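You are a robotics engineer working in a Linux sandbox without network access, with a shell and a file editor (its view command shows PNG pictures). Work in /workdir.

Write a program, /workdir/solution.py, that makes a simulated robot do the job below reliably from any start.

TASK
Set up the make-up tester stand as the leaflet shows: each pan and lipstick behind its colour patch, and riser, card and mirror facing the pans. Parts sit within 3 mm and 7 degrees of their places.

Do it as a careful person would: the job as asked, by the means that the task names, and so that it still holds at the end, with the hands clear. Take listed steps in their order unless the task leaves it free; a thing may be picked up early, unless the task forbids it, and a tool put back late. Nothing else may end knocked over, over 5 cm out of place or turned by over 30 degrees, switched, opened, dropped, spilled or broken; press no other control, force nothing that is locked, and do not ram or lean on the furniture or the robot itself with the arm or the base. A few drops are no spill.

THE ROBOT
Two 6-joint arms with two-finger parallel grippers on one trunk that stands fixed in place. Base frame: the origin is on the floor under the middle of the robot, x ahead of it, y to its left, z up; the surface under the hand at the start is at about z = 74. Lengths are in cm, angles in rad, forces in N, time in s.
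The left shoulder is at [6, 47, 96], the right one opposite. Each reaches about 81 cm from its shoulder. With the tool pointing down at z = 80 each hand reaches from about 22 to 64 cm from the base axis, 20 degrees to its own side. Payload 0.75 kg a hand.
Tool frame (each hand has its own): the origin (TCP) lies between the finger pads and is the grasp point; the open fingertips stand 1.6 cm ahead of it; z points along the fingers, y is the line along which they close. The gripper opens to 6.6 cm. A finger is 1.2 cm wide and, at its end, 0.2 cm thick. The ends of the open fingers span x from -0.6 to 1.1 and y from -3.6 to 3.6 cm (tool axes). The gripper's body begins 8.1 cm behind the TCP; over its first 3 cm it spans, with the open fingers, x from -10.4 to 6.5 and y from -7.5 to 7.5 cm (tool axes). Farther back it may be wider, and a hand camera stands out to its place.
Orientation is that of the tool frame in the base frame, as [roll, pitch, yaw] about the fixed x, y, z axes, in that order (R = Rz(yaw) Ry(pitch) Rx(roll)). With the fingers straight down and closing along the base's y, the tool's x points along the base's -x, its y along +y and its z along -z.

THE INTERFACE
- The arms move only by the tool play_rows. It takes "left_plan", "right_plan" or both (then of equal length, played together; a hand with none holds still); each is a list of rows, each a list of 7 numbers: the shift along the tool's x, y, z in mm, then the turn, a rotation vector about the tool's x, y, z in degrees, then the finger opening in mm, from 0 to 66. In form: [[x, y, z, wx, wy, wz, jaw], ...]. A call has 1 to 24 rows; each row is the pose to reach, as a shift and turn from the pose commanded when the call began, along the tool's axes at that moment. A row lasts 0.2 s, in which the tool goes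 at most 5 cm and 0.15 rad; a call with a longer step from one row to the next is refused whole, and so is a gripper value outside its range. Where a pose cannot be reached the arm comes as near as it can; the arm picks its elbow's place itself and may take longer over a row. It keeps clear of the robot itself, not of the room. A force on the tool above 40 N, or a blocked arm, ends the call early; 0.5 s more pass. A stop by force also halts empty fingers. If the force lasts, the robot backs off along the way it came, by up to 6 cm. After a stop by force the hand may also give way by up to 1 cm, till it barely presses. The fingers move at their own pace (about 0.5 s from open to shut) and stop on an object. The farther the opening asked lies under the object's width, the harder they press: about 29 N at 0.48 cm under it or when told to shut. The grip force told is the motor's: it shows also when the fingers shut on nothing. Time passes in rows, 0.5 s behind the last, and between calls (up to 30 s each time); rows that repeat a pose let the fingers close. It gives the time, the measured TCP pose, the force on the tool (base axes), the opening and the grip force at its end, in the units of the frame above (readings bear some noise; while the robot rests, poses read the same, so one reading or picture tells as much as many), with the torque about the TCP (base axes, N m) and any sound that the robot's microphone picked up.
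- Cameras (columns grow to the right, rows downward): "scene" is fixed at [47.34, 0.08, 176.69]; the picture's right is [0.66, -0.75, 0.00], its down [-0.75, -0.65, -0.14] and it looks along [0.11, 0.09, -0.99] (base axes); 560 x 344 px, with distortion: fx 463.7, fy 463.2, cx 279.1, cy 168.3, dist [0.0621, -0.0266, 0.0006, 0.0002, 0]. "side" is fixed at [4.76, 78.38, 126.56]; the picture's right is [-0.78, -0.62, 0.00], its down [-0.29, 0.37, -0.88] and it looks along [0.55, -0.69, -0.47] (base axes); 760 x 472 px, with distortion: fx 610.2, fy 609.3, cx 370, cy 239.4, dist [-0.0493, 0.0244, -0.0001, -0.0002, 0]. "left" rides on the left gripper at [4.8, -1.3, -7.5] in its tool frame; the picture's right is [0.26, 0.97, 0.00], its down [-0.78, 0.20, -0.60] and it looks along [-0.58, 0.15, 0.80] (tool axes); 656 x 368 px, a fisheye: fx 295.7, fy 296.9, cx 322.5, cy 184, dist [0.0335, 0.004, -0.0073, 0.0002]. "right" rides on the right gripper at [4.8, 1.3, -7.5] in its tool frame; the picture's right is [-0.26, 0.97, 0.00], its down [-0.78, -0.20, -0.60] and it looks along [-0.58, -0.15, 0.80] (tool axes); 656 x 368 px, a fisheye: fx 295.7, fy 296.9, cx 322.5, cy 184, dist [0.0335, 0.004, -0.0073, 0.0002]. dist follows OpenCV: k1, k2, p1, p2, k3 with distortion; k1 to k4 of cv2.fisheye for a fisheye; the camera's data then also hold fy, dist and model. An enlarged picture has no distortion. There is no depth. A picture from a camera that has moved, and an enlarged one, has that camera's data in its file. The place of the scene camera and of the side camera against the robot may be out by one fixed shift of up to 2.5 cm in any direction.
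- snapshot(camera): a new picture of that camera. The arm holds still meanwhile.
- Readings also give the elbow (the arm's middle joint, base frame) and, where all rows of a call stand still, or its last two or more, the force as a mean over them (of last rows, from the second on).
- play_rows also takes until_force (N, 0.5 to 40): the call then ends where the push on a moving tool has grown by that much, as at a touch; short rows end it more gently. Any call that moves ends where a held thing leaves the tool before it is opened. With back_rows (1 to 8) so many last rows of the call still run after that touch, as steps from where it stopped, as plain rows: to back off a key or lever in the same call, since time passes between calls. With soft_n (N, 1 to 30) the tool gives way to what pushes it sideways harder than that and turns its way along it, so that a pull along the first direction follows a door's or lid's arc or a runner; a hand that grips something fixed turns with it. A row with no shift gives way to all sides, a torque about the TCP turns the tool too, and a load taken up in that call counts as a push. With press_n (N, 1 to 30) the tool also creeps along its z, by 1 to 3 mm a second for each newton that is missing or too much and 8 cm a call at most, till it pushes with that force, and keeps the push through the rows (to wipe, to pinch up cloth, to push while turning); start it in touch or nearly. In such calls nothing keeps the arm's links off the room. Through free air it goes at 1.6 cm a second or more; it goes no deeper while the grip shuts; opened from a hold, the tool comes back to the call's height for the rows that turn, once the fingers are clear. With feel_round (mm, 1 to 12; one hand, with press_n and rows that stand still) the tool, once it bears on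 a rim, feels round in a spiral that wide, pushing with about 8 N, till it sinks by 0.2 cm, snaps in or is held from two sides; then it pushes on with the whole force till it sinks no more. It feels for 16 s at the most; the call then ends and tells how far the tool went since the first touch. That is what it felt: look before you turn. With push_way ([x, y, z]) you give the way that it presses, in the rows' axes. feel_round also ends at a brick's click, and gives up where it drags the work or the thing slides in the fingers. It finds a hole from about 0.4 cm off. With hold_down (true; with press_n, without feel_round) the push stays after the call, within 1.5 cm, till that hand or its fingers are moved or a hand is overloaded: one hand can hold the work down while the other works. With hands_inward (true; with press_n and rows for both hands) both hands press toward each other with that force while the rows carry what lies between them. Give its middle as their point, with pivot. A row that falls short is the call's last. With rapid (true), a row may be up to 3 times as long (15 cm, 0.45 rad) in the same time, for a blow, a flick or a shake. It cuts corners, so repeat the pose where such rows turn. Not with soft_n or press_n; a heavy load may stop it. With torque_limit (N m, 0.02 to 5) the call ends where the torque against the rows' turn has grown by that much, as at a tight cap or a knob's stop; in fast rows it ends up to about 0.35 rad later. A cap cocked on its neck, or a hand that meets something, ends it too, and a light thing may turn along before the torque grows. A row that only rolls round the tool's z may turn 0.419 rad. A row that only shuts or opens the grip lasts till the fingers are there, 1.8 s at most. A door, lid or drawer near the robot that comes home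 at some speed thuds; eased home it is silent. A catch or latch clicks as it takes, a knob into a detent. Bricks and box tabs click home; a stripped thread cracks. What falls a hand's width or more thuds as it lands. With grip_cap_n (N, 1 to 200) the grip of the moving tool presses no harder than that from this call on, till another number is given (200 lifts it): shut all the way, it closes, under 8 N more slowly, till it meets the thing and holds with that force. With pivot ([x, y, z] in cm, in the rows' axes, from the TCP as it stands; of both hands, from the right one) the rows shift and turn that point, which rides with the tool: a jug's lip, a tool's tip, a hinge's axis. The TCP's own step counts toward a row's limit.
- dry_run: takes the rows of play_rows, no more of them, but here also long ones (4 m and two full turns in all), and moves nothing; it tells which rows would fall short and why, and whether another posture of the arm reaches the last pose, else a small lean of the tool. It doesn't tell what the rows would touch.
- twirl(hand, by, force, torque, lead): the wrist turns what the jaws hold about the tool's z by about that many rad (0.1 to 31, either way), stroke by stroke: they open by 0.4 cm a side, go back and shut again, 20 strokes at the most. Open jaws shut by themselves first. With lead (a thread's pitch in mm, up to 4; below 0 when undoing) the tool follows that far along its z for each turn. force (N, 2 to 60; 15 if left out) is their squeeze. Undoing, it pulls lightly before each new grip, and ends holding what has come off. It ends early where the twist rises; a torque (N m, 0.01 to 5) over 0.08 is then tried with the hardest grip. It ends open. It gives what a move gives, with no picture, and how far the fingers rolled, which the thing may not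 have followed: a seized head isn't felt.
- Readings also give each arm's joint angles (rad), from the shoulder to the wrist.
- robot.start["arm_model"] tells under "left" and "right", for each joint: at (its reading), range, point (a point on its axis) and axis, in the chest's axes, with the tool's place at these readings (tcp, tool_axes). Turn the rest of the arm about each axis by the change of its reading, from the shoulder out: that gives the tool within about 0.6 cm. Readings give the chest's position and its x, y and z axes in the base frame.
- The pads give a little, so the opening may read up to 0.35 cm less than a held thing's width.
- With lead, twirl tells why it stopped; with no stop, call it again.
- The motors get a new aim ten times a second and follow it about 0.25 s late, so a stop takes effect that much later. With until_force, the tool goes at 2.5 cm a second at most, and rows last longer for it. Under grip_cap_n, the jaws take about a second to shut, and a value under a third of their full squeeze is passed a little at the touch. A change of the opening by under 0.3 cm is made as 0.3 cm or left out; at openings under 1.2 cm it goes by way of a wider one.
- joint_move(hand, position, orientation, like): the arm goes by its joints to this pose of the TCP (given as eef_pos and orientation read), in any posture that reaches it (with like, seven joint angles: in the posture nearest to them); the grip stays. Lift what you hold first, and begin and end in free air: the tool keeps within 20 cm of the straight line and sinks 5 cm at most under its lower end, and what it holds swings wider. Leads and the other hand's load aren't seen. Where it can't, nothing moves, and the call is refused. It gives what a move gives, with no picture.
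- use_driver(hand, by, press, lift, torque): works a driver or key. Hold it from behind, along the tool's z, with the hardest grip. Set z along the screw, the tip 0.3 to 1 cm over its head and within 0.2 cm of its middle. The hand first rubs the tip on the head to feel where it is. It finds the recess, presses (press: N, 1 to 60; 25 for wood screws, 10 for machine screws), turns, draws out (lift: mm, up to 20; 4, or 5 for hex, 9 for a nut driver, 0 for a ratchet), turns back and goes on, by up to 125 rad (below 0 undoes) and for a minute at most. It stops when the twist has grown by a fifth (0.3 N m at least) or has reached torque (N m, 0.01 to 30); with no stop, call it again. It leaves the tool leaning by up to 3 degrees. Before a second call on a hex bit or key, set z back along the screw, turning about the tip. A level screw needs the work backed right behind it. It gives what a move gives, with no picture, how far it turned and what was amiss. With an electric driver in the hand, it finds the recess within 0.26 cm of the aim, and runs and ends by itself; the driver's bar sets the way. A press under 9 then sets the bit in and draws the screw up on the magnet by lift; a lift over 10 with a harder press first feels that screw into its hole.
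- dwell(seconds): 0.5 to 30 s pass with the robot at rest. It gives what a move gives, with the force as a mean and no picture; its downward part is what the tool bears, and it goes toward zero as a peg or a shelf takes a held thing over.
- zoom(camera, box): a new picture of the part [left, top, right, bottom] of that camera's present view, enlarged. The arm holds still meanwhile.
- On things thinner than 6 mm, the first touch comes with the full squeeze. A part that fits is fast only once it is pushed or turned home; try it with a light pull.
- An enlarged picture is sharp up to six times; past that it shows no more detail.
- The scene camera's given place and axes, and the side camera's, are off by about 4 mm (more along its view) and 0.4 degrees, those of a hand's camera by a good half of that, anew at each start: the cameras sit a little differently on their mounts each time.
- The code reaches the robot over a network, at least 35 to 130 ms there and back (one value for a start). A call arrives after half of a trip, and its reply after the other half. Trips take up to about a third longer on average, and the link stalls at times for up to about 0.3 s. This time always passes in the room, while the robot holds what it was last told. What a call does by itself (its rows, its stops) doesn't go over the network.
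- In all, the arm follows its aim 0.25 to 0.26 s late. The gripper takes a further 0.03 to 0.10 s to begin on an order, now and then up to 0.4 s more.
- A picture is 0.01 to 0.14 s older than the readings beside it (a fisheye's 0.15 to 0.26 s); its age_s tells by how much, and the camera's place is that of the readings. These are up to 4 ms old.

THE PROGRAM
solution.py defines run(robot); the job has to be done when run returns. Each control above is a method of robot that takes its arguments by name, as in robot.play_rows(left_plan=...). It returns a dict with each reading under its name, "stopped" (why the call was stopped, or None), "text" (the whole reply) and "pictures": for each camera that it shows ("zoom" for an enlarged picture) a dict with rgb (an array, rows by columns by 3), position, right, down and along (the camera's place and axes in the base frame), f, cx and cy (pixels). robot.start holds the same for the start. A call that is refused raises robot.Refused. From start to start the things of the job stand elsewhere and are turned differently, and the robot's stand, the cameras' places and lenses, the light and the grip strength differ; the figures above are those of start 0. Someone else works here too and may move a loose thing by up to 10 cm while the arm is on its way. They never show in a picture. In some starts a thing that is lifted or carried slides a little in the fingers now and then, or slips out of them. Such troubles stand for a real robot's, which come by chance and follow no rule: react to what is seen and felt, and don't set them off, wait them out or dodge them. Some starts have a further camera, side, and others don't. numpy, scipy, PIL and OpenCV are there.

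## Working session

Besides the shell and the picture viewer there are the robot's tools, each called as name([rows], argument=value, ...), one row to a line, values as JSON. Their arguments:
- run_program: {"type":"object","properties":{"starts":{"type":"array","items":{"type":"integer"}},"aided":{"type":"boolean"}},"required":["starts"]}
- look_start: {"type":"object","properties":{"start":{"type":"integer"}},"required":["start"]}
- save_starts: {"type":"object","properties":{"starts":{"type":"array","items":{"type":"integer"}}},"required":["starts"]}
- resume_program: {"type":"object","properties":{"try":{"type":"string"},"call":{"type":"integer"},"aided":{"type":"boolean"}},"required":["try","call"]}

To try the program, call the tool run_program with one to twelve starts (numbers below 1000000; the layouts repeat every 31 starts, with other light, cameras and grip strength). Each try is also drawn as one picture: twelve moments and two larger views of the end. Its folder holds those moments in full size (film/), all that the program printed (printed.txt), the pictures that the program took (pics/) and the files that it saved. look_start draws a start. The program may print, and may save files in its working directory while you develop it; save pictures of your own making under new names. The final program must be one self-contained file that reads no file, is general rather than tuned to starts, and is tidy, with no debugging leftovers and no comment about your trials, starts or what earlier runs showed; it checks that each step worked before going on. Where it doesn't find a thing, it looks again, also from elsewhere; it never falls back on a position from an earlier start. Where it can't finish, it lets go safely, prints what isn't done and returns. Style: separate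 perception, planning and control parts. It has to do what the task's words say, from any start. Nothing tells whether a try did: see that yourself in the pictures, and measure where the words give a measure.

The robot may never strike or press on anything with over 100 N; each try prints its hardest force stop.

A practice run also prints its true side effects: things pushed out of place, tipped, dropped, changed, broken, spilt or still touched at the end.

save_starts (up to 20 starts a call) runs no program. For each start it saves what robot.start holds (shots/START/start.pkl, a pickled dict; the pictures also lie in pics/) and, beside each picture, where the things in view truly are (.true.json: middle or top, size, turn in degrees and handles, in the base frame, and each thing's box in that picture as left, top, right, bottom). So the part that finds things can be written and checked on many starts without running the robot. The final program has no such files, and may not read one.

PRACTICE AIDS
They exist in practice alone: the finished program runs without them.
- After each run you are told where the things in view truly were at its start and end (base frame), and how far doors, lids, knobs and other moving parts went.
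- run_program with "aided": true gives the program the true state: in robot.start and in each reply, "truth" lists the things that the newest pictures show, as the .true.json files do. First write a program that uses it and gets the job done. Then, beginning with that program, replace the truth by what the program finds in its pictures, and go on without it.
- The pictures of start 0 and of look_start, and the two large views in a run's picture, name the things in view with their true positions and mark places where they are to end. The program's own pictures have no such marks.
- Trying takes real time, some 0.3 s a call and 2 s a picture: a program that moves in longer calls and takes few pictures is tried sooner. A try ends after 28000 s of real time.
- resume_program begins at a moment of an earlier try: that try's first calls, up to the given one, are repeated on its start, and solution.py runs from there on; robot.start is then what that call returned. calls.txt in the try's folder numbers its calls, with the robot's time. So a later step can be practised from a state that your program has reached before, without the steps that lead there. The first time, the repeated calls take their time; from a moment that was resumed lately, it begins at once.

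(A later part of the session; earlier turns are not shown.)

```bash
cd /workdir; cat src/p00_head.py src/p10_geometry.py src/p20_parts.py
```

```text
"""Sets up the make-up tester stand in the order of its leaflet."""
import functools
import itertools
import math
from dataclasses import dataclass, field

import cv2
import numpy as np
from scipy.optimize import linear_sum_assignment
from scipy.spatial import ConvexHull
from scipy.spatial.transform import Rotation

TABLE_Z = 74.0

# Colour of a top face under white balance, then the range of shading that it shows.
COLOURS = {
    'table': ((0.39, 0.57, 0.58), 0.25, 1.3),
    'white': ((1.00, 1.00, 1.00), 0.4, 1.7),
    'black': ((0.20, 0.21, 0.21), 0.1, 1.4),
    'brass': ((0.95, 0.78, 0.36), 0.2, 1.5),
    'wood': ((0.85, 0.65, 0.42), 0.25, 1.2),
    'blue': ((0.26, 0.43, 0.77), 0.14, 1.3),
    'brown': ((0.50, 0.34, 0.24), 0.14, 1.3),
    'gold': ((0.92, 0.75, 0.30), 0.14, 1.3),
    'green': ((0.30, 0.63, 0.36), 0.14, 1.3),
    'grey': ((0.49, 0.51, 0.53), 0.14, 1.3),
    'orange': ((0.96, 0.55, 0.25), 0.14, 1.3),
    'pink': ((0.96, 0.65, 0.77), 0.14, 1.3),
    'purple': ((0.52, 0.33, 0.70), 0.14, 1.3),
    'red': ((0.80, 0.22, 0.24), 0.14, 1.3),
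    'rose': ((0.92, 0.50, 0.68), 0.14, 1.3),
    'card': ((0.95, 0.72, 0.82), 0.35, 1.2),
    'petrol': ((0.20, 0.50, 0.52), 0.25, 1.2),
    'hair': ((0.42, 0.33, 0.27), 0.14, 1.3),
}
COLOUR_INDEX = {name: index for index, name in enumerate(COLOURS)}


# ---------------------------------------------------------------------------
# Geometry: poses are 4 x 4 matrices, lengths are in cm
# ---------------------------------------------------------------------------

def rigid(rotation=None, shift=(0, 0, 0)):
    pose = np.eye(4)
    if rotation is not None:
        pose[:3, :3] = rotation
    pose[:3, 3] = shift
    return pose


def rotation_of(vector):
    return cv2.Rodrigues(np.asarray(vector, float))[0]


def vector_of(rotation):
    return Rotation.from_matrix(rotation[:3, :3]).as_rotvec()


def shifted(x=0.0, y=0.0, z=0.0):
    return rigid(None, (x, y, z))


def turned(axis, degrees):
    return rigid(rotation_of(np.eye(3)['xyz'.index(axis)] * np.radians(degrees)))


def standing(x, y, yaw, z=TABLE_Z):
    return shifted(x, y, z) @ turned('z', yaw)


def inverse(pose):
    return rigid(pose[:3, :3].T, -pose[:3, :3].T @ pose[:3, 3])


def carry(pose, points):
    return np.asarray(points, float) @ pose[:3, :3].T + pose[:3, 3]


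def twist(six):
    """The pose with the shift six[:3] and the rotation vector six[3:]."""
    return rigid(rotation_of(six[3:]), six[:3])


def six_of(pose):
    return np.r_[pose[:3, 3], vector_of(pose)]


def between(start, end, share):
    turn = rotation_of(share * vector_of(start[:3, :3].T @ end[:3, :3]))
    return rigid(start[:3, :3] @ turn, start[:3, 3] + share * (end[:3, 3] - start[:3, 3]))


def yaw_of(pose):
    return np.degrees(np.arctan2(pose[1, 0] - pose[0, 1], pose[0, 0] + pose[1, 1]))


def lean_of(pose):
    return np.degrees(np.arccos(np.clip(pose[2, 2], -1, 1)))


def wrapped(degrees, period=360):
    return (degrees + period / 2) % period - period / 2


def length(vectors):
    return np.linalg.norm(vectors, axis=-1)


def unit(vectors):
    return vectors / np.maximum(length(vectors), 1e-9)[..., None]


class Solid:
    """A convex body of one colour."""

    def __init__(self, colour, points, outlined=True):
        self.colour, self.outlined = colour, outlined
        self.points = np.asarray(points, float)
        self.hull = ConvexHull(self.points)
        self.planes = np.unique(self.hull.equations.round(6) + 0.0, axis=0)

    def moved(self, pose):
        return Solid(self.colour, carry(pose, self.points), self.outlined)

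    def edges(self):
        """Each edge as its two ends and the normals of its two faces."""
        normals = self.hull.equations[:, :3]
        for face, neighbours in enumerate(self.hull.neighbors):
            for corner, other in enumerate(neighbours):
                if other > face and normals[face] @ normals[other] < 0.9999:
                    ends = self.points[np.delete(self.hull.simplices[face], corner)]
                    yield ends[0], ends[1], normals[face], normals[other]


def block(colour, width, depth, low, high, at=(0, 0), outlined=True):
    corners = [(at[0] + a * width / 2, at[1] + b * depth / 2, z)
               for a in (-1, 1) for b in (-1, 1) for z in (low, high)]
    return Solid(colour, corners, outlined)


def circle(radius, sides=20):
    angles = np.arange(sides) * 2 * np.pi / sides
    return radius * np.column_stack([np.cos(angles), np.sin(angles)])


def lathed(colour, profile, at=(0, 0), outlined=True):
    """A round body about an upright axis; profile lists (radius, height)."""
    return Solid(colour, [(*(point + at), z) for radius, z in profile for point in circle(radius)], outlined)


def rectangle(width, depth):
    return np.array([(-1, -1), (1, -1), (1, 1), (-1, 1)]) * (width / 2, depth / 2)


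class Mark:
    """A flat convex outline on a face: a print or a hole. It lies in the x-y plane of its pose."""

    def __init__(self, colour, ground, outline, pose):
        self.colour, self.ground = colour, ground
        self.points = carry(pose, np.column_stack([outline, np.zeros(len(outline))]))
        self.outline, self.pose, self.normal = outline, pose, pose[:3, 2]

    def moved(self, pose):
        return Mark(self.colour, self.ground, self.outline, pose @ self.pose)


class Shape:
    """Solids and marks, with points sampled along all their edges."""

    def __init__(self, solids, marks=(), step=0.25):
        self.solids, self.marks = list(solids), list(marks)
        rows = []
        for solid in self.solids:
            if solid.outlined:
                rows += [(*edge, solid.colour, None) for edge in solid.edges()]
        for mark in self.marks:
            for start, end in zip(mark.points, np.roll(mark.points, -1, axis=0)):
                outward = unit(np.cross(end - start, mark.normal))
                rows.append((start, end, mark.normal, outward, mark.colour, mark.ground))
        samples = []
        for start, end, first, second, colour, ground in rows:
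            count = max(1, round(length(end - start) / step))
            for share in (np.arange(count) + 0.5) / count:
                samples.append([*(start + share * (end - start)), *unit(end - start), *first, *second,
                                COLOUR_INDEX[colour], COLOUR_INDEX.get(ground, -1)])
        samples = np.array(samples).reshape(-1, 14)
        self.edge_points, self.edge_ways, self.first, self.second = np.split(samples[:, :12], 4, axis=1)
        self.inner, self.outer = samples[:, 12:].T.astype(int)
        self.points = np.vstack([solid.points for solid in self.solids])
        low, high = self.points.min(0), self.points.max(0)
        self.middle, self.radius = (low + high) / 2, length(high - low) / 2
        self.planes = np.vstack([solid.planes for solid in self.solids])
        self.first_planes = np.cumsum([0, *(len(solid.planes) for solid in self.solids[:-1])])
        self.fillers, self.filler_colours = self.scattered(120)

    def scattered(self, count):
        """Points strewn through the solids, and their colours."""
        random = np.random.default_rng(0)
        areas = np.array([solid.hull.area for solid in self.solids])
        solids = [self.solids[index] for index in random.choice(len(areas), count, p=areas / areas.sum())]
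        weights = [random.dirichlet(np.full(len(solid.points), 2 / len(solid.points))) for solid in solids]
        return (np.array([(0.85 * weight + 0.15 / len(weight)) @ solid.points for weight, solid in zip(weights, solids)]),
                np.array([COLOUR_INDEX[solid.colour] for solid in solids]))

    def probes(self):
        """The corners, and points about half a centimetre apart along all edges."""
        points = np.vstack([self.points, *(np.linspace(start, end, int(length(end - start) / 0.5) + 2)
                                           for solid in self.solids for start, end, _, _ in solid.edges())])
        return points[np.unique(np.round(points / 0.3), axis=0, return_index=True)[1]]

    def first_hit(self, origin, rays):
        """How far along each ray (of unit length) the shape is met, and the colour there."""
        depth, colour = np.full(len(rays), np.inf), np.full(len(rays), -1)
        along = rays @ (self.middle - origin)
        near = np.flatnonzero(length(self.middle - origin) ** 2 - along ** 2 < self.radius ** 2)
        for solid in self.solids if len(near) else ():
            slope = rays[near] @ solid.planes[:, :3].T
            slope[np.abs(slope) < 1e-12] = 1e-12
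            reach = -(solid.planes[:, :3] @ origin + solid.planes[:, 3]) / slope
            entry = np.where(slope < 0, reach, 0).max(1)
            hit = (entry > 0) & (entry < np.where(slope > 0, reach, np.inf).min(1)) & (entry < depth[near])
            depth[near[hit]], colour[near[hit]] = entry[hit], COLOUR_INDEX[solid.colour]
        for mark in self.marks if len(near) else ():
            height = (origin - mark.points[0]) @ mark.normal
            if height > 0:
                reach = height / np.maximum(-rays[near] @ mark.normal, 1e-9)
                inward = np.cross(mark.normal, np.roll(mark.points, -1, axis=0) - mark.points)
                inside = (origin + reach[:, None] * rays[near]) @ inward.T > (mark.points * inward).sum(1)
                colour[near[inside.all(1) & (np.abs(reach - depth[near]) < 0.05)]] = COLOUR_INDEX[mark.colour]
        return depth, colour

    def distance(self, points):
        """A lower bound of the least distance of the points from the shape; below 0 if one is inside."""
        heights = self.planes[:, :3] @ points.T + self.planes[:, 3:]
        return np.maximum.reduceat(heights, self.first_planes).min()


def gap_between(shape, pose, other, other_pose, within=3.0):
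    """About the gap between two bodies, as far as it is less than within."""
    relative = inverse(other_pose) @ pose
    middle = carry(relative, shape.middle[None])
    if length(middle[0] - other.middle) > shape.radius + other.radius + within \
            or other.distance(middle) > shape.radius + within:
        return within
    gap = min(within, other.distance(carry(relative, shape.probes)))
    if gap < other.radius:
        gap = min(gap, shape.distance(carry(inverse(relative), other.probes)))
    return gap


# ---------------------------------------------------------------------------
# The kit. A part's x runs to the right and its y to the back, as seen from its front.
# ---------------------------------------------------------------------------

PLATE_TOP = 1.6
COLUMNS = (-9.5, -5.5, -1.5, 2.5)
PAN_ROWS = ((-1.1, ('pink', 'purple', 'blue', 'green')), (-5.6, ('grey', 'gold', 'orange', 'brown')))
LIPSTICK_ROW = ('red', 'rose', 'orange', 'purple')
RISER_AT, SLOT_AT, SOCKET_AT = (-3.5, 3.5), (-3.5, 7.0), (8.6, 3.6)
BIG_TUBE_AT, SMALL_TUBE_AT = (6.8, -4.8), (10.3, -2.2)


def base_shape():
    solids = [block('white', 24, 16.4, 0.2, PLATE_TOP), block('white', 13, 1.5, PLATE_TOP, 3.0, SLOT_AT),
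              block('brass', 2.35, 2.35, PLATE_TOP, 3.57, SOCKET_AT),
              lathed('brass', [(0.94, PLATE_TOP), (0.94, 4.2)], BIG_TUBE_AT),
              lathed('brass', [(0.74, PLATE_TOP), (0.74, 4.2)], SMALL_TUBE_AT)]
    solids += [lathed('brass', [(0.35, PLATE_TOP), (0.35, 2.2), (0.2, 2.4)], (RISER_AT[0] + side, RISER_AT[1]))
               for side in (-6, 6)]
    marks = [Mark(colour, 'white', rectangle(2.4, 0.55), shifted(x, y - 1.9, PLATE_TOP + 0.005))
             for y, colours in PAN_ROWS for x, colour in zip(COLUMNS, colours)]
    return Shape(solids, marks)


def pan_shape(colour):
    return Shape([block(colour, 2.67, 2.67, 0, 1.45)], step=0.12)


def lipstick_shape(colour):
    return Shape([block(colour, 1.86, 1.86, 0, 4.14), lathed('brass', [(0.735, 4.14), (0.735, 5.55)]),
                  lathed(colour, [(0.61, 5.55), (0.61, 6.3), (0.43, 7.0), (0.15, 7.3)])], step=0.15)


def riser_shape():
    marks = [Mark(colour, 'black', rectangle(2.03, 1.15), shifted(x - RISER_AT[0], -1.705, 1.75) @ turned('x', 90))
             for x, colour in zip(COLUMNS, LIPSTICK_ROW)]
    return Shape([block('black', 16, 3.4, 0, 2.78)], marks)


def card_shape():
    return Shape([block('card', 12, 0.3, 0, 13.4)])


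def mirror_shape():
    disc = [(x, side * 0.325, 9.9 + z) for side in (-1, 1) for x, z in circle(2.88, 32)]
    return Shape([block('brass', 0.8, 0.8, 0, 7.05), Solid('brass', disc)], step=0.15)


def big_brush_shape():
    return Shape([lathed('pink', [(0.6, 0), (0.6, 7.8)]), lathed('brass', [(0.64, 7.8), (0.64, 9.8)]),
                  lathed('hair', [(0.64, 9.8), (1.14, 10.6), (1.27, 11.5), (1.0, 12.4), (0.3, 12.9)])], step=0.15)


def slim_brush_shape():
    return Shape([lathed('petrol', [(0.38, 0), (0.38, 8.8)]), lathed('brass', [(0.43, 8.8), (0.43, 10.8)]),
                  lathed('hair', [(0.43, 10.8), (0.47, 11.6), (0.15, 12.5)])], step=0.15)


def holder_shape():
    return Shape([block('wood', 15.6, 3.96, 0, 3.0)])


def foot_shape():
    return Shape([block('wood', 10, 4, 0, 0.6), block('wood', 10, 1.6, 0.6, 2.4)])


def leaflet_shape():
    return Shape([block('white', 42, 0.3, low, high, (0, 0.15), high < 20).moved(turned('x', -15))
                  for low, high in ((0.1, 3), (3, 12), (12, 31.2))], step=0.5)


TABLE = (Shape([block('table', 200, 200, -3, 0, outlined=False)]), shifted(50, 0, TABLE_Z))
WALL = Shape([block('white', 120, 2, 0, 60, (0, 14.5), False)])
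TRUNK = (Shape([block('black', 34, 130, 0, 11, outlined=False)]), shifted(2, 0, TABLE_Z))
FOREARM = Shape([block('black', 5.5, 5.5, -26, 2.5, outlined=False)])
SPOT = Shape([lathed('table', [(3.2, 0.5), (3.2, 4)], outlined=False)])
FINGERTIP = np.array([0.38, 0.0, 1.7])


@functools.lru_cache(maxsize=2)
def palm_shape(side):
    """The gripper without its fingers, in the tool's axes; side is the sign of the camera's y."""
    return Shape([block('black', 5.4, 15, -11, -8.1, (0.15, 0), False),
                  block('black', 2.8, 2.8, -9.7, -6.9, (5.3, 1.4 * side), False),
                  block('black', 5.6, 6, -14, -8.1, (-7.8, 0), False),
                  block('black', 10, 6, -14, -10, (-2, 0), False), block('black', 6, 6, -22, -11, outlined=False)])


@functools.lru_cache(maxsize=64)
def finger_shape(opening):
    """Both fingers in the tool's axes; only their wedges are outlined."""
    solids = []
    for side in (-1, 1):
        wedge = [(x, y, 1.7) for x in (-0.12, 0.88) for y in (0.027, 0.196)]
        wedge += [(x, y, -3.5) for x in (-1.22, 1.98) for y in (0.497, 2.27)]
        root = [(x, y, z) for x, z in ((-1.3, -3.4), (2.1, -3.4), (-2.2, -4.2), (2.95, -4.2), (-2.2, -8.1), (2.4, -8.1),
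                                       (2.95, -5.4)) for y in (0.49, 2.55)]
        solids += [Solid('black', [(x, side * (opening / 2 + y), z) for x, y, z in corners], corners is wedge)
                   for corners in (wedge, root)]
    return Shape(solids, step=0.15)
```

```bash
cd /workdir; cat src/p25_things.py src/p30_vision.py
```

```text
class Thing:
    """Something in the room. It lies at offset from its parent: another thing, an arm, or None for the world."""

    def __init__(self, name, shape, period=360, parent=None, offset=None):
        self.name, self.shape, self.period = name, shape, period
        self.parent, self.offset = parent, offset
        self.doubt, self.yaws = 0.2, np.arange(0, period, 15 if shape.radius < 5 else 7.5)

    @property
    def pose(self):
        if self.parent is None:
            return self.offset
        return None if self.parent.pose is None else self.parent.pose @ self.offset

    def put(self, pose, parent=None):
        self.parent, self.offset = parent, pose if parent is None else inverse(parent.pose) @ pose

    @property
    def root(self):
        """The thing that stands on the table and bears this one."""
        return self.parent.root if isinstance(self.parent, Thing) else self

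    @property
    def spread(self):
        """How far it may lie from where it is known, in its own axes."""
        doubt, lean = max(self.doubt, self.root.doubt), 0 if self.parent is None else 1.5
        turn = math.degrees(doubt / max(self.shape.radius, 3)) * (self.period > 45)
        return spread(doubt, doubt, 0.05 * lean, lean, lean, turn)

    @property
    def turns(self):
        """The turns after which it looks the same."""
        return [turned('z', yaw) for yaw in range(0, 360, self.period)]


@dataclass(eq=False)
class Seat:
    """A place for a part: a pose in the axes of host, or of the world if that is None, sunk in by depth."""
    host: Thing
    offset: np.ndarray
    depth: float = 0.0

    @property
    def pose(self):
        return self.offset if self.host is None else self.host.pose @ self.offset

    def turned(self, turn):
        return Seat(self.host, self.offset @ turn, self.depth)


@dataclass(eq=False)
class Grasp:
    """A pose of the tool in a part's axes, and the part's width there."""
    pose: np.ndarray
    width: float
    cost: float


def grasp_at(tip, heading, tilt, width, cost):
    """The fingertips at tip, closing across heading and pointing along it by tilt from straight down."""
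    pose = shifted(*tip) @ turned('z', heading) @ turned('y', 180 - tilt) @ shifted(*-FINGERTIP)
    return Grasp(pose, width, cost)


def low_grasps(height, width, tilts, best_tilt, headings=(0,)):
    """Grasps on a part's upright axis with the fingers' lowest corner at height."""
    return [grasp_at((0, 0, height + 0.5 * abs(math.sin(math.radians(tilt)))), heading, tilt, width,
                     abs(tilt - best_tilt) / 40 + 0.5 * (tilt < 0)) for heading in headings for tilt in tilts]


def card_grasps():
    return [grasp_at((x, 0, z), heading, tilt, 0.3, abs(x) / 12 + (11.5 - z) / 10 + abs(tilt) / 120)
            for x in (-4.5, -2.5, 0, 2.5, 4.5) for z in (11.5, 9) for heading in (0, 180) for tilt in range(-90, 91, 15)]


def mirror_grasps():
    on_stem = [grasp_at((0, 0, z), heading, tilt, 0.8, abs(tilt - 45) / 60 + abs(z - 5) / 5)
               for z in (4, 5, 6) for heading in (0, 90, 180, 270) for tilt in (-75, -60, -45, *range(35, 90, 7))]
    on_disc = [grasp_at(carry(turned('z', heading) @ turned('y', -tilt), (0, 0, 0.8)) + (0, 0, 9.9), heading, tilt,
                        0.65, 0.5 + abs(tilt) / 120) for heading in (0, 180) for tilt in range(-90, 91, 15)]
    return on_stem + on_disc


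def brush_grasps(width):
    return [grasp_at((0, 0, z), 0, tilt, width, abs(tilt - 40) / 60 + abs(z - 5) / 6 + 0.5 * (tilt < 0))
            for z in (4, 5, 6, 7.3) for tilt in (-60, -45, *range(30, 80, 6))]


class Part(Thing):
    """A thing that belongs at the seat home. One that cannot stand alone waits at the seat stand."""

    def __init__(self, name, shape, period, grasps, home, stand=None):
        super().__init__(name, shape, period, *((stand.host, stand.offset) if stand else ()))
        self.grasps, self.home, self.stand, self.done = grasps, home, stand, False

    @property
    def seat(self):
        """Where it rests now."""
        depth = max([seat.depth for seat in (self.home, self.stand) if seat and seat.host is self.parent], default=0)
        return Seat(self.parent, self.offset, depth)


class Scene:
    """All things of the job, with the parts in the leaflet's order."""

    def __init__(self):
        base, leaflet = Thing('base', base_shape()), Thing('leaflet', leaflet_shape())
        holder, foot = Thing('holder', holder_shape()), Thing('foot', foot_shape())
        pans = [Part(f'{colour} pan', pan_shape(colour), 90, low_grasps(0.62, 2.67, range(-25, 41, 5), 15),
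                     Seat(base, shifted(x, y, PLATE_TOP - 0.5), 0.5))
                for y, colours in PAN_ROWS for x, colour in reversed(list(zip(COLUMNS, colours)))]
        riser = Part('riser', riser_shape(), 360, low_grasps(1.0, 3.4, range(-45, 46, 5), 10, (0, 180)),
                     Seat(base, shifted(*RISER_AT, PLATE_TOP), 0.8))
        card = Part('card', card_shape(), 360, card_grasps(), Seat(base, shifted(*SLOT_AT, PLATE_TOP), 1.4),
                    Seat(foot, shifted(0, 0, 0.6), 1.8))
        lipsticks = [Part(f'{colour} lipstick', lipstick_shape(colour), 90, low_grasps(2.3, 1.86, range(-40, 61, 5), 25),
                          Seat(riser, shifted(x - RISER_AT[0], 0, 1.38), 1.4))
                     for x, colour in reversed(list(zip(COLUMNS, LIPSTICK_ROW)))]
        mirror = Part('mirror', mirror_shape(), 360, mirror_grasps(), Seat(base, shifted(*SOCKET_AT, PLATE_TOP), 1.97),
                      Seat(holder, shifted(4.7, 0, 0.4), 2.6))
        brushes = [Part('big brush', big_brush_shape(), 18, brush_grasps(1.2),
                        Seat(base, shifted(*BIG_TUBE_AT, PLATE_TOP), 2.6), Seat(holder, shifted(-5.5, 0, 0.4), 2.6)),
                   Part('slim brush', slim_brush_shape(), 18, brush_grasps(0.76),
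                        Seat(base, shifted(*SMALL_TUBE_AT, PLATE_TOP), 2.6), Seat(holder, shifted(-1.0, 0, 0.4), 2.6))]
        base.doubt, leaflet.yaws = 0, np.arange(-105, -74, 5)
        self.base, self.leaflet, self.trodden = base, leaflet, []
        self.parts = [*pans, riser, card, *lipsticks, mirror, *brushes]
        self.things = [base, leaflet, holder, foot, *self.parts]

    @property
    def missing(self):
        return [thing for thing in self.things if thing.parent is None and thing.pose is None]

    def settle(self, thing, pose):
        """Notes that a thing stands on the table at pose, and so that there is table under it."""
        thing.put(pose)
        thing.doubt = 0.6 * (thing is not self.base)
        self.trodden += list(carry(pose, thing.shape.solids[0].points)[:, :2])

    def load(self, thing):
        """All things that sit in this one."""
        return [one for child in self.things if child.parent is thing for one in (child, *self.load(child))]

    def assembly(self, thing):
        """The shape of a thing together with all that sits in it."""
        solids, marks = list(thing.shape.solids), list(thing.shape.marks)
        for child in self.things:
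            if child.parent is thing:
                inner = self.assembly(child)
                solids += [solid.moved(child.offset) for solid in inner.solids]
                marks += [mark.moved(child.offset) for mark in inner.marks]
        return thing.shape if len(solids) == len(thing.shape.solids) else Shape(solids, marks)

    def standing(self, without=()):
        """The things whose place is known and that no hand holds."""
        return [thing for thing in self.things if thing not in without and thing.pose is not None and thing.root.parent is None]

    def bodies(self, without=()):
        return [(thing.shape, thing.pose) for thing in self.standing(without)]


# ---------------------------------------------------------------------------
# Perception: pictures, and fitting known shapes to their edges
# ---------------------------------------------------------------------------

PALETTE = np.array([rgb for rgb, _, _ in COLOURS.values()], np.float32)
SHADES = np.array([shades for _, *shades in COLOURS.values()], np.float32)


def colour_misfit(pixels, colour):
    """How unlike each pixel is to any shade of the colour with this index; about 1 at the limit."""
    rgb, shades = PALETTE[colour], SHADES[colour]
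    shade = np.clip((pixels * rgb).sum(-1) / (rgb * rgb).sum(-1), shades[..., 0], shades[..., 1])
    return length(pixels - shade[..., None] * rgb) / (0.025 + 0.07 * length(pixels))


def likeness(pixels, colour):
    return 1 / (1 + (colour_misfit(pixels, colour) / 1.3) ** 4)


def balance(rgb):
    """The gains that give the table its known colour or, if too little of it shows, make white things white."""
    pixels = cv2.blur(rgb.astype(np.float32), (5, 5))[::3, ::3].reshape(-1, 3)
    red, green, blue = pixels.T
    table = (green > 1.22 * red) & (blue > 1.17 * red) & (green > 35) & (np.abs(green - blue) < 0.16 * green)
    if table.mean() < 0.04:
        return 1 / np.maximum(np.median(pixels[pixels.min(1) >= np.percentile(pixels.min(1), 70)], axis=0), 1)
    lit = pixels[table & (green >= np.percentile(green[table], 30))]
    return PALETTE[COLOUR_INDEX['table']] / np.median(lit, axis=0)


def camera_pose(picture):
    axes = np.column_stack([picture['right'], picture['down'], picture['along']])
    return rigid(Rotation.from_matrix(axes).as_matrix(), picture['position'])


def box_around(picture, points):
    """The part of a camera's plain picture that holds the points, which are given in the camera's axes."""
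    slant = np.arctan2(length(points[:, :2]), points[:, 2])
    radius = slant if picture.get('model') == 'fisheye' else np.tan(slant)
    pixels = unit(points[:, :2]) * radius[:, None] * picture['f'] + (picture['cx'], picture['cy'])
    size = np.array(picture['rgb'].shape[1::-1])
    return [*np.clip(pixels.min(0), 0, size - 40).astype(int).tolist(), *np.clip(pixels.max(0), 40, size).astype(int).tolist()]


class View:
    """An enlarged picture, free of distortion; pose leads from the camera's axes to the world's."""

    def __init__(self, picture):
        self.pose = camera_pose(picture)
        self.focal, self.centre = picture['f'], np.array([picture['cx'], picture['cy']])
        self.size = np.array(picture['rgb'].shape[1::-1])
        self.image = cv2.GaussianBlur((picture['rgb'] * balance(picture['rgb'])).astype(np.float32), (0, 0), 1.0)

    def lens(self, points):
        """Pixels of points given in the camera's axes."""
        return points[..., :2] / np.maximum(points[..., 2:], 1e-3) * self.focal + self.centre

    def pixels(self, points):
        return self.lens(carry(inverse(self.pose), points))

    def shows(self, pixels, margin=3):
        return ((pixels >= margin) & (pixels < self.size - margin)).all(-1)

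    def sample(self, pixels):
        """The colours at an array of pixels."""
        flat = pixels.reshape(-1, 2).astype(np.float32)
        padded = np.resize(flat, (len(flat) // 1024 + 1, 1024, 2)) if len(flat) else np.zeros((1, 1, 2), np.float32)
        values = cv2.remap(self.image, padded, None, cv2.INTER_LINEAR, borderMode=cv2.BORDER_REPLICATE)
        return values.reshape(-1, 3)[:len(flat)].reshape(*pixels.shape[:-1], 3)

    def has(self, points, colour):
        """How well the picture has the colour with this index at each of the points, from 0 to 1."""
        pixels = self.pixels(points)
        return likeness(self.sample(pixels), colour) * self.shows(pixels)


def cast(origin, rays, bodies):
    """Depth and colour of what each ray meets among bodies, which lists (shape, pose)."""
    depth, colour = np.full(len(rays), np.inf), np.full(len(rays), -1)
    for shape, pose in bodies:
        hit, its_colour = shape.first_hit(carry(inverse(pose), origin), rays @ pose[:3, :3])
        nearer = hit < depth
        depth[nearer], colour[nearer] = hit[nearer], its_colour[nearer]
    return depth, colour


@dataclass
class Outline:
    """The points of a shape's edges that a view should show, in the shape's own axes."""
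    points: np.ndarray
    outward: np.ndarray
    ways: np.ndarray
    inner: np.ndarray
    outer: np.ndarray


def visible_outline(view, shape, pose, others):
    eye = carry(inverse(pose), view.pose[:3, 3])
    sight = unit(shape.edge_points - eye)
    first, second = (sight * shape.first).sum(1), (sight * shape.second).sum(1)
    printed = shape.outer >= 0
    chosen = np.where(printed, first < -0.15, first * second < 0)
    chosen &= view.shows(view.pixels(carry(pose, shape.edge_points)))
    chosen &= np.abs((sight * shape.edge_ways).sum(1)) < 0.95
    points, ways, sight, printed = shape.edge_points[chosen], shape.edge_ways[chosen], sight[chosen], printed[chosen]
    outward = unit(np.cross(ways, sight))
    away = np.where(printed[:, None], shape.second[chosen], shape.first[chosen] + shape.second[chosen])
    outward *= np.sign((outward * away).sum(1))[:, None]
    reach = length(points - eye)
    rays = [unit(sight + side * outward * 1.5 / view.focal) @ pose[:3, :3].T for side in (0, 1, -1)]
    depth, colour = cast(view.pose[:3, 3], np.vstack(rays), [(shape, pose), *others])
    depth, colour = depth.reshape(3, -1), colour.reshape(3, -1)
    inner = np.where(printed | (colour[2] < 0), shape.inner[chosen], colour[2])
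    outer = colour[1]
    keep = (depth[0] > reach - 0.06) & (depth[1:] > reach * (1 - 10 / view.focal) - 0.3).all(0) & (inner != outer)
    return Outline(points[keep], outward[keep], ways[keep], inner[keep], outer[keep])


def find_edges(view, outline, pose, search):
    """Looks across the outline for the step from its inner to its outer colour.

    Gives the pixels found, the normals there and a weight from 0 to 1 for each.
    """
    start, ahead, beside = (view.pixels(carry(pose, outline.points + 0.01 * step))
                            for step in (0, outline.ways, outline.outward))
    way = unit(ahead - start)
    normal = way[:, ::-1] * (1, -1)
    normal *= np.sign((normal * (beside - start)).sum(1))[:, None]
    steps = np.arange(-search - 4, search + 5)
    line = start[:, None] + steps[:, None] * normal[:, None]
    profile = np.mean([view.sample(line + side * way[:, None]) for side in (-1.5, 0, 1.5)], axis=0)
    inside = (profile[:, :-8] + profile[:, 1:-7] + profile[:, 2:-6]) / 3
    outside = (profile[:, 8:] + profile[:, 7:-1] + profile[:, 6:-2]) / 3
    step = outside - inside
    slope = ((profile[:, 5:-3] - profile[:, 3:-5]) * unit(step)).sum(-1)
    inner, outer = outline.inner[:, None], outline.outer[:, None]
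    known = outer >= 0
    fits_inner, fits_outer = colour_misfit(inside, inner), colour_misfit(outside, outer)
    contrast = length(step) / (0.1 + 0.1 * length(inside + outside))
    score = (np.minimum(contrast, 1) / (1 + (fits_inner / 1.6) ** 4)
             * np.where(known, 0.35 + 0.65 / (1 + (fits_outer / 1.6) ** 4), 0.6)
             / (1 + np.exp(np.clip(3 * (fits_inner - colour_misfit(outside, inner)) + 1.5, -30, 30))))
    peak = np.zeros_like(slope, bool)
    peak[:, 1:-1] = (slope[:, 1:-1] >= slope[:, :-2]) & (slope[:, 1:-1] > slope[:, 2:])
    score *= peak * view.shows(line[:, 4:-4])
    best = np.argmax(score * np.exp(-0.5 * (steps[4:-4] / search) ** 2), axis=1).clip(1, 2 * search - 1)
    rows = np.arange(len(best))
    before, at, after = (slope[rows, best + side] for side in (-1, 0, 1))
    fraction = np.clip(0.5 * (before - after) / np.minimum(before - 2 * at + after, -1e-6), -0.5, 0.5)
    return start + (steps[4:-4][best] + fraction)[:, None] * normal, normal, score[rows, best]


def filling(view, shape, pose, others):
    """How well the picture has the shape's colours at those of its inner points that it should show."""
    points, eye = carry(pose, shape.fillers), view.pose[:3, 3]
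    rays = unit(points - eye)
    depth, colour = cast(eye, rays, [(shape, pose)])
    seen = view.shows(view.pixels(points)) & (cast(eye, rays, others)[0] > depth)
    return view.has(points[seen], colour[seen])


def spread(x=0.0, y=0.0, z=0.0, rx=0.0, ry=0.0, rz=0.0):
    """How far a pose may be off: columns of shifts (cm) and turns (given in degrees)."""
    sizes = np.r_[x, y, z, np.radians([rx, ry, rz])]
    return np.diag(sizes)[:, sizes > 0]


def moved_spread(columns, frame):
    """A spread given in the axes of frame, in the axes in which frame itself is given."""
    turn = frame[:3, :3] @ columns[3:]
    return np.vstack([frame[:3, :3] @ columns[:3] + np.cross(frame[:3, 3], turn.T).T, turn])


@dataclass
class Fit:
    """A shape's pose, free within spread (its own axes), and how well the pictures bear it out.

    Of the seen points of its outline, share lie on a matching edge; fill tells how well the colour within matches.
    """
    shape: Shape
    pose: np.ndarray
    spread: np.ndarray = field(default_factory=spread)
    seen: int = 0
    share: float = 0.0
    fill: float = 0.0

    @property
    def good(self):
        return self.seen >= 20 and self.share > 0.45 and self.fill > 0.25


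def fit_shapes(views, fits, others=(), riders=(), camera_spread=None, searches=(10, 6, 3, 3)):
    """Moves the shapes, and the first view's camera within camera_spread (its own axes), onto the pictures' edges.

    others are bodies that stand in the world, riders are bodies given in that camera's axes.
    Gives how far the camera went along the columns of camera_spread, and the covariance of that.
    """
    def around(fit):
        return [*others, *((shape, views[0].pose @ pose) for shape, pose in riders),
                *((other.shape, other.pose) for other in fits if other is not fit)]

    spreads = [spread() if camera_spread is None else camera_spread, *(fit.spread for fit in fits)]
    bounds = np.cumsum([0, *(columns.shape[1] for columns in spreads)])
    slots = [slice(*pair) for pair in zip(bounds, bounds[1:])]
    origins, state = [views[0].pose, *(fit.pose for fit in fits)], np.zeros(bounds[-1])
    for search in searches:
        found = []
        for view, (index, fit) in itertools.product(views, enumerate(fits, 1)):
            outline = visible_outline(view, fit.shape, fit.pose, around(fit))
            found.append((view, index, fit, outline.points, *find_edges(view, outline, fit.pose, search)))
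        for tolerance in np.geomspace(0.8 * search, max(0.3 * search, 0.8), 4):
            information, pull, matches = np.eye(len(state)), -state, [[] for _ in spreads]
            for view, index, fit, points, pixels, normal, weight in found:
                to_camera = inverse(view.pose) @ fit.pose
                seen = carry(to_camera, points)
                miss = ((pixels - view.lens(seen)) * normal).sum(1)
                slope = np.column_stack([normal, -(normal * seen[:, :2]).sum(1) / seen[:, 2]]) * view.focal / seen[:, 2:]
                own_slope = slope @ to_camera[:3, :3]
                jacobian = np.zeros((len(points), len(state)))
                if view is views[0]:
                    jacobian[:, slots[0]] = -np.hstack([slope, np.cross(seen, slope)]) @ spreads[0]
                jacobian[:, slots[index]] = np.hstack([own_slope, np.cross(points, own_slope)]) @ spreads[index]
                trust = weight / (1 + (miss / tolerance) ** 2) ** 2 / (1.2 * tolerance) ** 2
                information += jacobian.T @ (trust[:, None] * jacobian)
                pull += jacobian.T @ (trust * miss)
                matches[index].extend((weight > 0.2) & (np.abs(miss) < 1.6))
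            state += np.linalg.solve(information, pull)
            for moving, origin, columns, slot in zip((views[0], *fits), origins, spreads, slots):
                moving.pose = origin @ twist(columns @ state[slot])
    for fit, matched in zip(fits, matches[1:]):
        inner = np.concatenate([filling(view, fit.shape, fit.pose, around(fit)) for view in views])
        fit.seen, fit.share, fit.fill = len(matched), sum(matched) / max(len(matched), 1), inner.sum() / max(len(inner), 1)
    return state[slots[0]], np.linalg.inv(information)[slots[0], slots[0]]
```

```bash
cd /workdir; cat src/p35_survey.py src/p38_look.py src/p40_kinematics.py src/p45_calibration.py
```

```text
WORK_AREA = np.array([(x, y, z) for x in (24, 84) for y in (-36, 60) for z in (TABLE_Z, TABLE_Z + 8)])


def guesses(view, shape, rest, yaws, others):
    """The poses on the table, in the attitude rest, at which the picture best shows the shape's colours with table around."""
    core, eye = carry(rest, shape.solids[0].points.mean(0)), view.pose[:3, 3]
    footprint = carry(rest, shape.solids[0].points)[:, :2] - core[:2]
    size = length(footprint).max()
    rim = ConvexHull(np.vstack([footprint + step for step in circle(0.7, 8)]))
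    rim = rim.points[np.r_[rim.vertices, rim.vertices[0]]]
    along = np.r_[0, np.cumsum(length(np.diff(rim, axis=0)))]
    ring = np.column_stack([np.interp(np.linspace(0, along[-1], 33), along, column) for column in rim.T])
    outward = np.column_stack([unit(np.diff(ring, axis=0))[:, ::-1] * (1, -1), np.zeros(32)])
    ring = np.column_stack([(ring[1:] + ring[:-1]) / 2 + core[:2], np.zeros(32)])

    step = 0.5 if size < 3 else 1.0
    grid = np.mgrid[WORK_AREA[0, 0]:WORK_AREA[-1, 0]:step, WORK_AREA[0, 1]:WORK_AREA[-1, 1]:step].reshape(2, -1).T
    cores = np.column_stack([grid, np.full(len(grid), TABLE_Z + core[2])])
    fillers, colours = carry(rest, shape.fillers[:40]), shape.filler_colours[:40]
    cores = cores[np.max([view.has(cores, colour) for colour in set(colours)], axis=0) > 0.4]
    places = cores[cast(eye, unit(cores - eye), others)[0] > length(cores - eye)] - (0, 0, core[2])

    frames, scores = [turned('z', yaw) @ shifted(*-core[:2]) for yaw in yaws], []
    for frame in frames:
        facing = unit(eye - places) @ frame[:3, :3] @ outward.T > -0.1
        bare = view.has(places[:, None] + carry(frame, ring), COLOUR_INDEX['table'])
        scores.append(view.has(places[:, None] + carry(frame, fillers), colours).mean(1) ** 2
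                      * (0.3 + (bare * facing).sum(1) / facing.sum(1)))
    scores, poses = np.array(scores), []
    while len(poses) < 3 + size ** 2 / 30 and scores.max(initial=0) > 0.1:
        turn, place = np.unravel_index(np.argmax(scores), scores.shape)
        poses.append(shifted(*places[place]) @ frames[turn] @ rest)
        scores[np.ix_(np.abs(wrapped(yaws - yaws[turn])) < 40, length(places - places[place]) < 1.2 + 0.08 * size)] = 0
    return poses


def merit(fit):
    return fit.fill * (fit.share - 0.35) * fit.seen ** 0.3


def search(view, scene, thing, riders=(), camera_spread=None):
    """The best fit of a thing, with all that sits in it, anywhere on the table that the view shows; or None.

    With camera_spread the view's pose is refined along with it.
    """
    shape, bodies, start = scene.assembly(thing), scene.bodies([thing, *scene.load(thing)]), view.pose
    hiding = [*bodies, *((rider, view.pose @ pose) for rider, pose in riders)]
    found = [(0.0, None, start)]
    for pose in guesses(view, shape, np.eye(4), thing.yaws, hiding):
        fit, view.pose = Fit(shape, pose, spread(1.5, 1.5, rz=15)), start
        searches = (12, 7, 4, 3) if camera_spread is None else (24, 14, 8, 4, 3)
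        fit_shapes([view], [fit], [TABLE, *bodies], riders, camera_spread, searches)
        if fit.good and fit.fill > 0.5 and all(gap_between(shape, fit.pose, *body) > -0.4 for body in bodies):
            found.append((merit(fit), fit, view.pose))
    _, fit, view.pose = max(found, key=lambda entry: entry[0])
    return fit


def search_all(view, scene, riders=()):
    """Notes every missing thing that the view shows: the large ones first, and of these the most convincing."""
    for large in (True, False):
        fits = {thing: fit for thing in scene.missing
                if (thing.shape.radius > 5) == large and (fit := search(view, scene, thing, riders))}
        for thing in sorted(fits, key=lambda thing: -merit(fits[thing])):
            clashes = any(gap_between(thing.shape, fits[thing].pose, *body) < -0.4 for body in scene.bodies())
            fit = search(view, scene, thing, riders) if clashes else fits[thing]
            if fit:
                scene.settle(thing, fit.pose)


def mount_from_fingers(picture, told_tool, opening):
    """The pose of a hand's camera in the axes of its fingers, from their outline in its picture."""
    view = View(picture)
    view.pose = inverse(told_tool) @ view.pose
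    fit_shapes([view], [Fit(finger_shape(opening), np.eye(4))], camera_spread=spread(0.2, 0.2, 0.3, 0.2, 0.2, 0.2),
               searches=(16, 10, 6, 3, 3))
    return view.pose


def riders_of(arm):
    """The arm's hand and load in the axes of its camera."""
    to_camera = inverse(arm.pose @ arm.mount)
    return [(shape, to_camera @ pose) for shape, pose in arm.bodies()]


def camera_play(arm):
    return moved_spread(arm.calibration.spread(), inverse(arm.mount))


def in_sight(view, thing):
    points = carry(inverse(view.pose) @ thing.pose, thing.shape.fillers)
    return (view.shows(view.lens(points)) & (points[:, 2] > 1)).any()


def anchor(view, arm, scene):
    """Finds the base in the arm's view, however far off the arm's readings are, and calibrates the arm on it."""
    base = scene.base
    fit = search(view, scene, base, riders_of(arm), camera_play(arm))
    if fit is None:
        return False
    if base.pose is None:
        scene.settle(base, fit.pose)
    if abs(wrapped(yaw_of(fit.pose) - yaw_of(base.pose))) > 90:
        base.put(base.pose @ turned('z', 180))
    arm.calibration.learn_pose(base.pose @ inverse(fit.pose) @ view.pose @ inverse(arm.mount))
    view.pose = arm.pose @ arm.mount
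    return True


def align(view, arm, scene, others=(), searches=(14, 8, 4, 3)):
    """Brings the arm's calibration and all standing things in its view up to date; gives the fit of each."""
    fits = {thing: Fit(thing.shape, thing.pose, thing.spread) for thing in scene.standing() if in_sight(view, thing)}
    steps, covariance = fit_shapes([view], list(fits.values()), [TABLE, *others], riders_of(arm), camera_play(arm), searches)
    base = fits.get(scene.base)
    if any(fit.good for fit in fits.values()) and not (base and base.seen > 80 and not base.good):
        arm.calibration.learn(steps, covariance, view.pose @ inverse(arm.mount))
        for thing, fit in fits.items():
            if fit.good and not getattr(thing, 'done', False):
                thing.put(fit.pose, thing.parent)
                thing.doubt = min(thing.doubt, 0.3)
    view.pose = arm.pose @ arm.mount
    return fits


def fit_part(views, part, play, others):
    """Finds a part that may be off by play, given in its own axes, in views whose poses are known."""
    fit = Fit(part.shape, part.pose, play)
    fit_shapes(views, [fit], [TABLE, *others], searches=(22, 12, 6, 3, 3))
    if fit.good:
        part.put(fit.pose, part.parent)
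    return fit


def play_in_fingers(part):
    """How far a held part may have slid since it was last seen, in its own axes."""
    return moved_spread(spread(0.2, 0.04, 0.2, 0.7, 3, 0.7), inverse(part.offset) @ shifted(*FINGERTIP))


# ---------------------------------------------------------------------------
# Kinematics
# ---------------------------------------------------------------------------

JOINTS = [0, 1, 3, 4, 5, 6]


def about_y(angle):
    cos, sin = math.cos(angle), math.sin(angle)
    return np.array([[cos, 0, sin], [0, 1, 0], [-sin, 0, cos]])


def about_z(angle):
    cos, sin = math.cos(angle), math.sin(angle)
    return np.array([[cos, -sin, 0], [sin, cos, 0], [0, 0, 1]])


class Chain:
    """An arm's links. Its joints are waist, shoulder, elbow, forearm roll, wrist bend and wrist roll."""

    def __init__(self, model, chest):
        at = np.array(model['at'])[JOINTS]
        _, self.shoulder, elbow, _, wrist, _ = np.array(model['point'])[JOINTS] + chest
        self.side = np.sign(model['axis'][0][2])
        ahead, _, up = about_z(self.side * at[0]).T @ (elbow - self.shoulder)
        self.upper, self.crook = math.hypot(ahead, up), math.atan2(ahead, up) - at[1]
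        self.forearm, self.hand = length(wrist - elbow), length(np.add(model['tcp'], chest) - wrist)
        self.limits = np.array(model['range'])[JOINTS] + (0.12, -0.12)
        self.limits[2, 0], self.limits[4, 0] = self.crook + 0.3, 0.15

    def frames(self, joints):
        """The poses of the forearm, at the wrist, and of the tool."""
        waist = about_z(self.side * joints[0])
        forearm = waist @ about_y(joints[1] + joints[2]) @ about_z(self.side * joints[3])
        tool = forearm @ about_y(joints[4]) @ about_z(self.side * joints[5])
        wrist = self.shoulder + self.upper * waist @ about_y(joints[1] + self.crook)[:, 2] + self.forearm * forearm[:, 2]
        return rigid(forearm, wrist), rigid(tool, wrist + self.hand * tool[:, 2])

    def tool(self, joints):
        return self.frames(joints)[1]

    def jacobian(self, joints):
        """The tool's shift and turn, in its own axes, for a step of each joint."""
        back = inverse(self.tool(joints))
        return np.column_stack([six_of(back @ self.tool(joints + 1e-5 * step)) / 1e-5 for step in np.eye(6)])

    def solve(self, pose):
        """The joints that bring the tool to pose, or as near to it as the stretched arm comes."""
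        x, y, z = pose[:3, 3] - self.hand * pose[:3, 2] - self.shoulder
        heading = math.atan2(y, x)
        cos = (x * x + y * y + z * z - self.upper ** 2 - self.forearm ** 2) / (2 * self.upper * self.forearm)
        bend = math.acos(min(max(cos, -1), 1))
        lean = math.atan2(math.hypot(x, y), z) - math.atan2(self.forearm * math.sin(bend),
                                                            self.upper + self.forearm * math.cos(bend))
        wrist = (about_z(heading) @ about_y(lean + bend)).T @ pose[:3, :3]
        return np.array([self.side * heading, lean - self.crook, bend + self.crook,
                         self.side * math.atan2(wrist[1, 2], wrist[0, 2]), math.acos(min(max(wrist[2, 2], -1), 1)),
                         self.side * math.atan2(wrist[2, 1], -wrist[2, 0])])

    def room(self, joints):
        """How far the joints keep within their limits, in rad; below 0 outside them."""
        return min((joints - self.limits[:, 0]).min(), (self.limits[:, 1] - joints).min())

    def travel(self, start, end):
        """About how far the fastest point of the hand goes between two postures."""
        step = six_of(inverse(self.tool(start)) @ self.tool(end))
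        return max(length(step[:3]) + 12 * length(step[3:]), 12 * np.abs(end - start).max())


class Calibration:
    """Where the tool truly is at given joint readings, as learnt from the hand's pictures.

    The state holds an offset for each joint, a shift of the whole arm, and a rest that holds near one posture only.
    """
    LASTING = np.r_[0.02, 0.012, 0.012, 0.045, 0.045, 0.045, 1.8, 1.8, 1.0]
    PASSING = np.repeat([0.13, 0.005], 3)

    def __init__(self, chain, joints):
        self.chain, self.posture = chain, joints
        self.state, self.covariance = np.zeros(15), np.diag(np.r_[self.LASTING, self.PASSING] ** 2)

    def frames(self, joints):
        forearm, tool = self.chain.frames(joints + self.state[:6])
        shift = shifted(*self.state[6:9])
        return shift @ forearm, shift @ tool @ twist(self.state[9:])

    def solve(self, pose):
        return self.chain.solve(shifted(*-self.state[6:9]) @ pose @ inverse(twist(self.state[9:]))) - self.state[:6]

    def move_to(self, joints):
        """Forgets as much of the rest as no longer holds at these joints."""
        keep = 0.95 * math.exp(-length(joints - self.posture))
        fading = np.r_[np.ones(9), np.full(6, keep)]
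        self.posture, self.state = joints, self.state * fading
        self.covariance *= np.outer(fading, fading)
        self.covariance[9:, 9:] += (1 - keep ** 2) * np.diag(self.PASSING ** 2)

    def spread(self):
        """How far the tool may be off, in its own axes."""
        shift = np.vstack([self.frames(self.posture)[1][:3, :3].T, np.zeros((3, 3))])
        slopes = np.hstack([self.chain.jacobian(self.posture + self.state[:6]), shift, np.eye(6)])
        return slopes @ np.linalg.cholesky(self.covariance)

    def learn(self, steps, covariance, tool):
        """Takes in a fit that went by steps along the columns of spread() and found the tool there."""
        root = np.linalg.cholesky(self.covariance)
        self.state, self.covariance = self.state + root @ steps, root @ covariance @ root.T
        self.state[9:] = 0
        self.state[9:] = six_of(inverse(self.frames(self.posture)[1]) @ tool)

    def learn_pose(self, tool):
        """Takes in a rough measurement of the tool's pose."""
        sizes = np.repeat([0.3, 0.01], 3)
        slopes, miss = self.spread() / sizes[:, None], six_of(inverse(self.frames(self.posture)[1]) @ tool) / sizes
        covariance = np.linalg.inv(slopes.T @ slopes + np.eye(15))
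        self.learn(covariance @ slopes.T @ miss, covariance, tool)


class DeadBand:
    """How far the aim of each soft joint has to lead it: by a sag, and by a slack toward the way it goes."""
    SAG = np.array([0, -0.022, -0.0075, 0, 0, 0])
    SLACK = np.array([0.003, 0.020, 0.0085, 0.004, 0.0055, 0.0045])
    TREMOR = np.repeat([0.04, 0.0022], 3)

    def __init__(self):
        self.slack = self.SLACK.copy()
        self.covariance = np.diag(np.r_[self.SLACK, 0.3 * self.SLACK] ** 2)

    def lead(self, ways):
        return self.SAG + ways * self.slack

    def blur(self, travel):
        """Sag and slack change with the posture."""
        self.covariance += min(travel, 1.5) * np.diag(np.r_[0.8 * self.SLACK, 0.12 * self.SLACK] ** 2)

    def learn(self, ways, shortfall, jacobian):
        """Takes in by how much the joints missed their goal; gives how far their aims truly lay behind."""
        moved = ways != 0
        slopes = np.hstack([np.eye(6), np.diag(ways)])[moved]
        tremor = np.linalg.solve(jacobian, np.diag(self.TREMOR))[moved]
        noise = tremor @ tremor.T + np.diag((0.0005 + 0.05 * self.SLACK[moved]) ** 2)
        gain = self.covariance @ slopes.T @ np.linalg.inv(slopes @ self.covariance @ slopes.T + noise)
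        change = gain @ shortfall[moved]
        self.covariance -= gain @ slopes @ self.covariance
        self.slack = np.clip(self.slack + change[6:], 0.3 * self.SLACK, 2.5 * self.SLACK)
        return change[:6]
```

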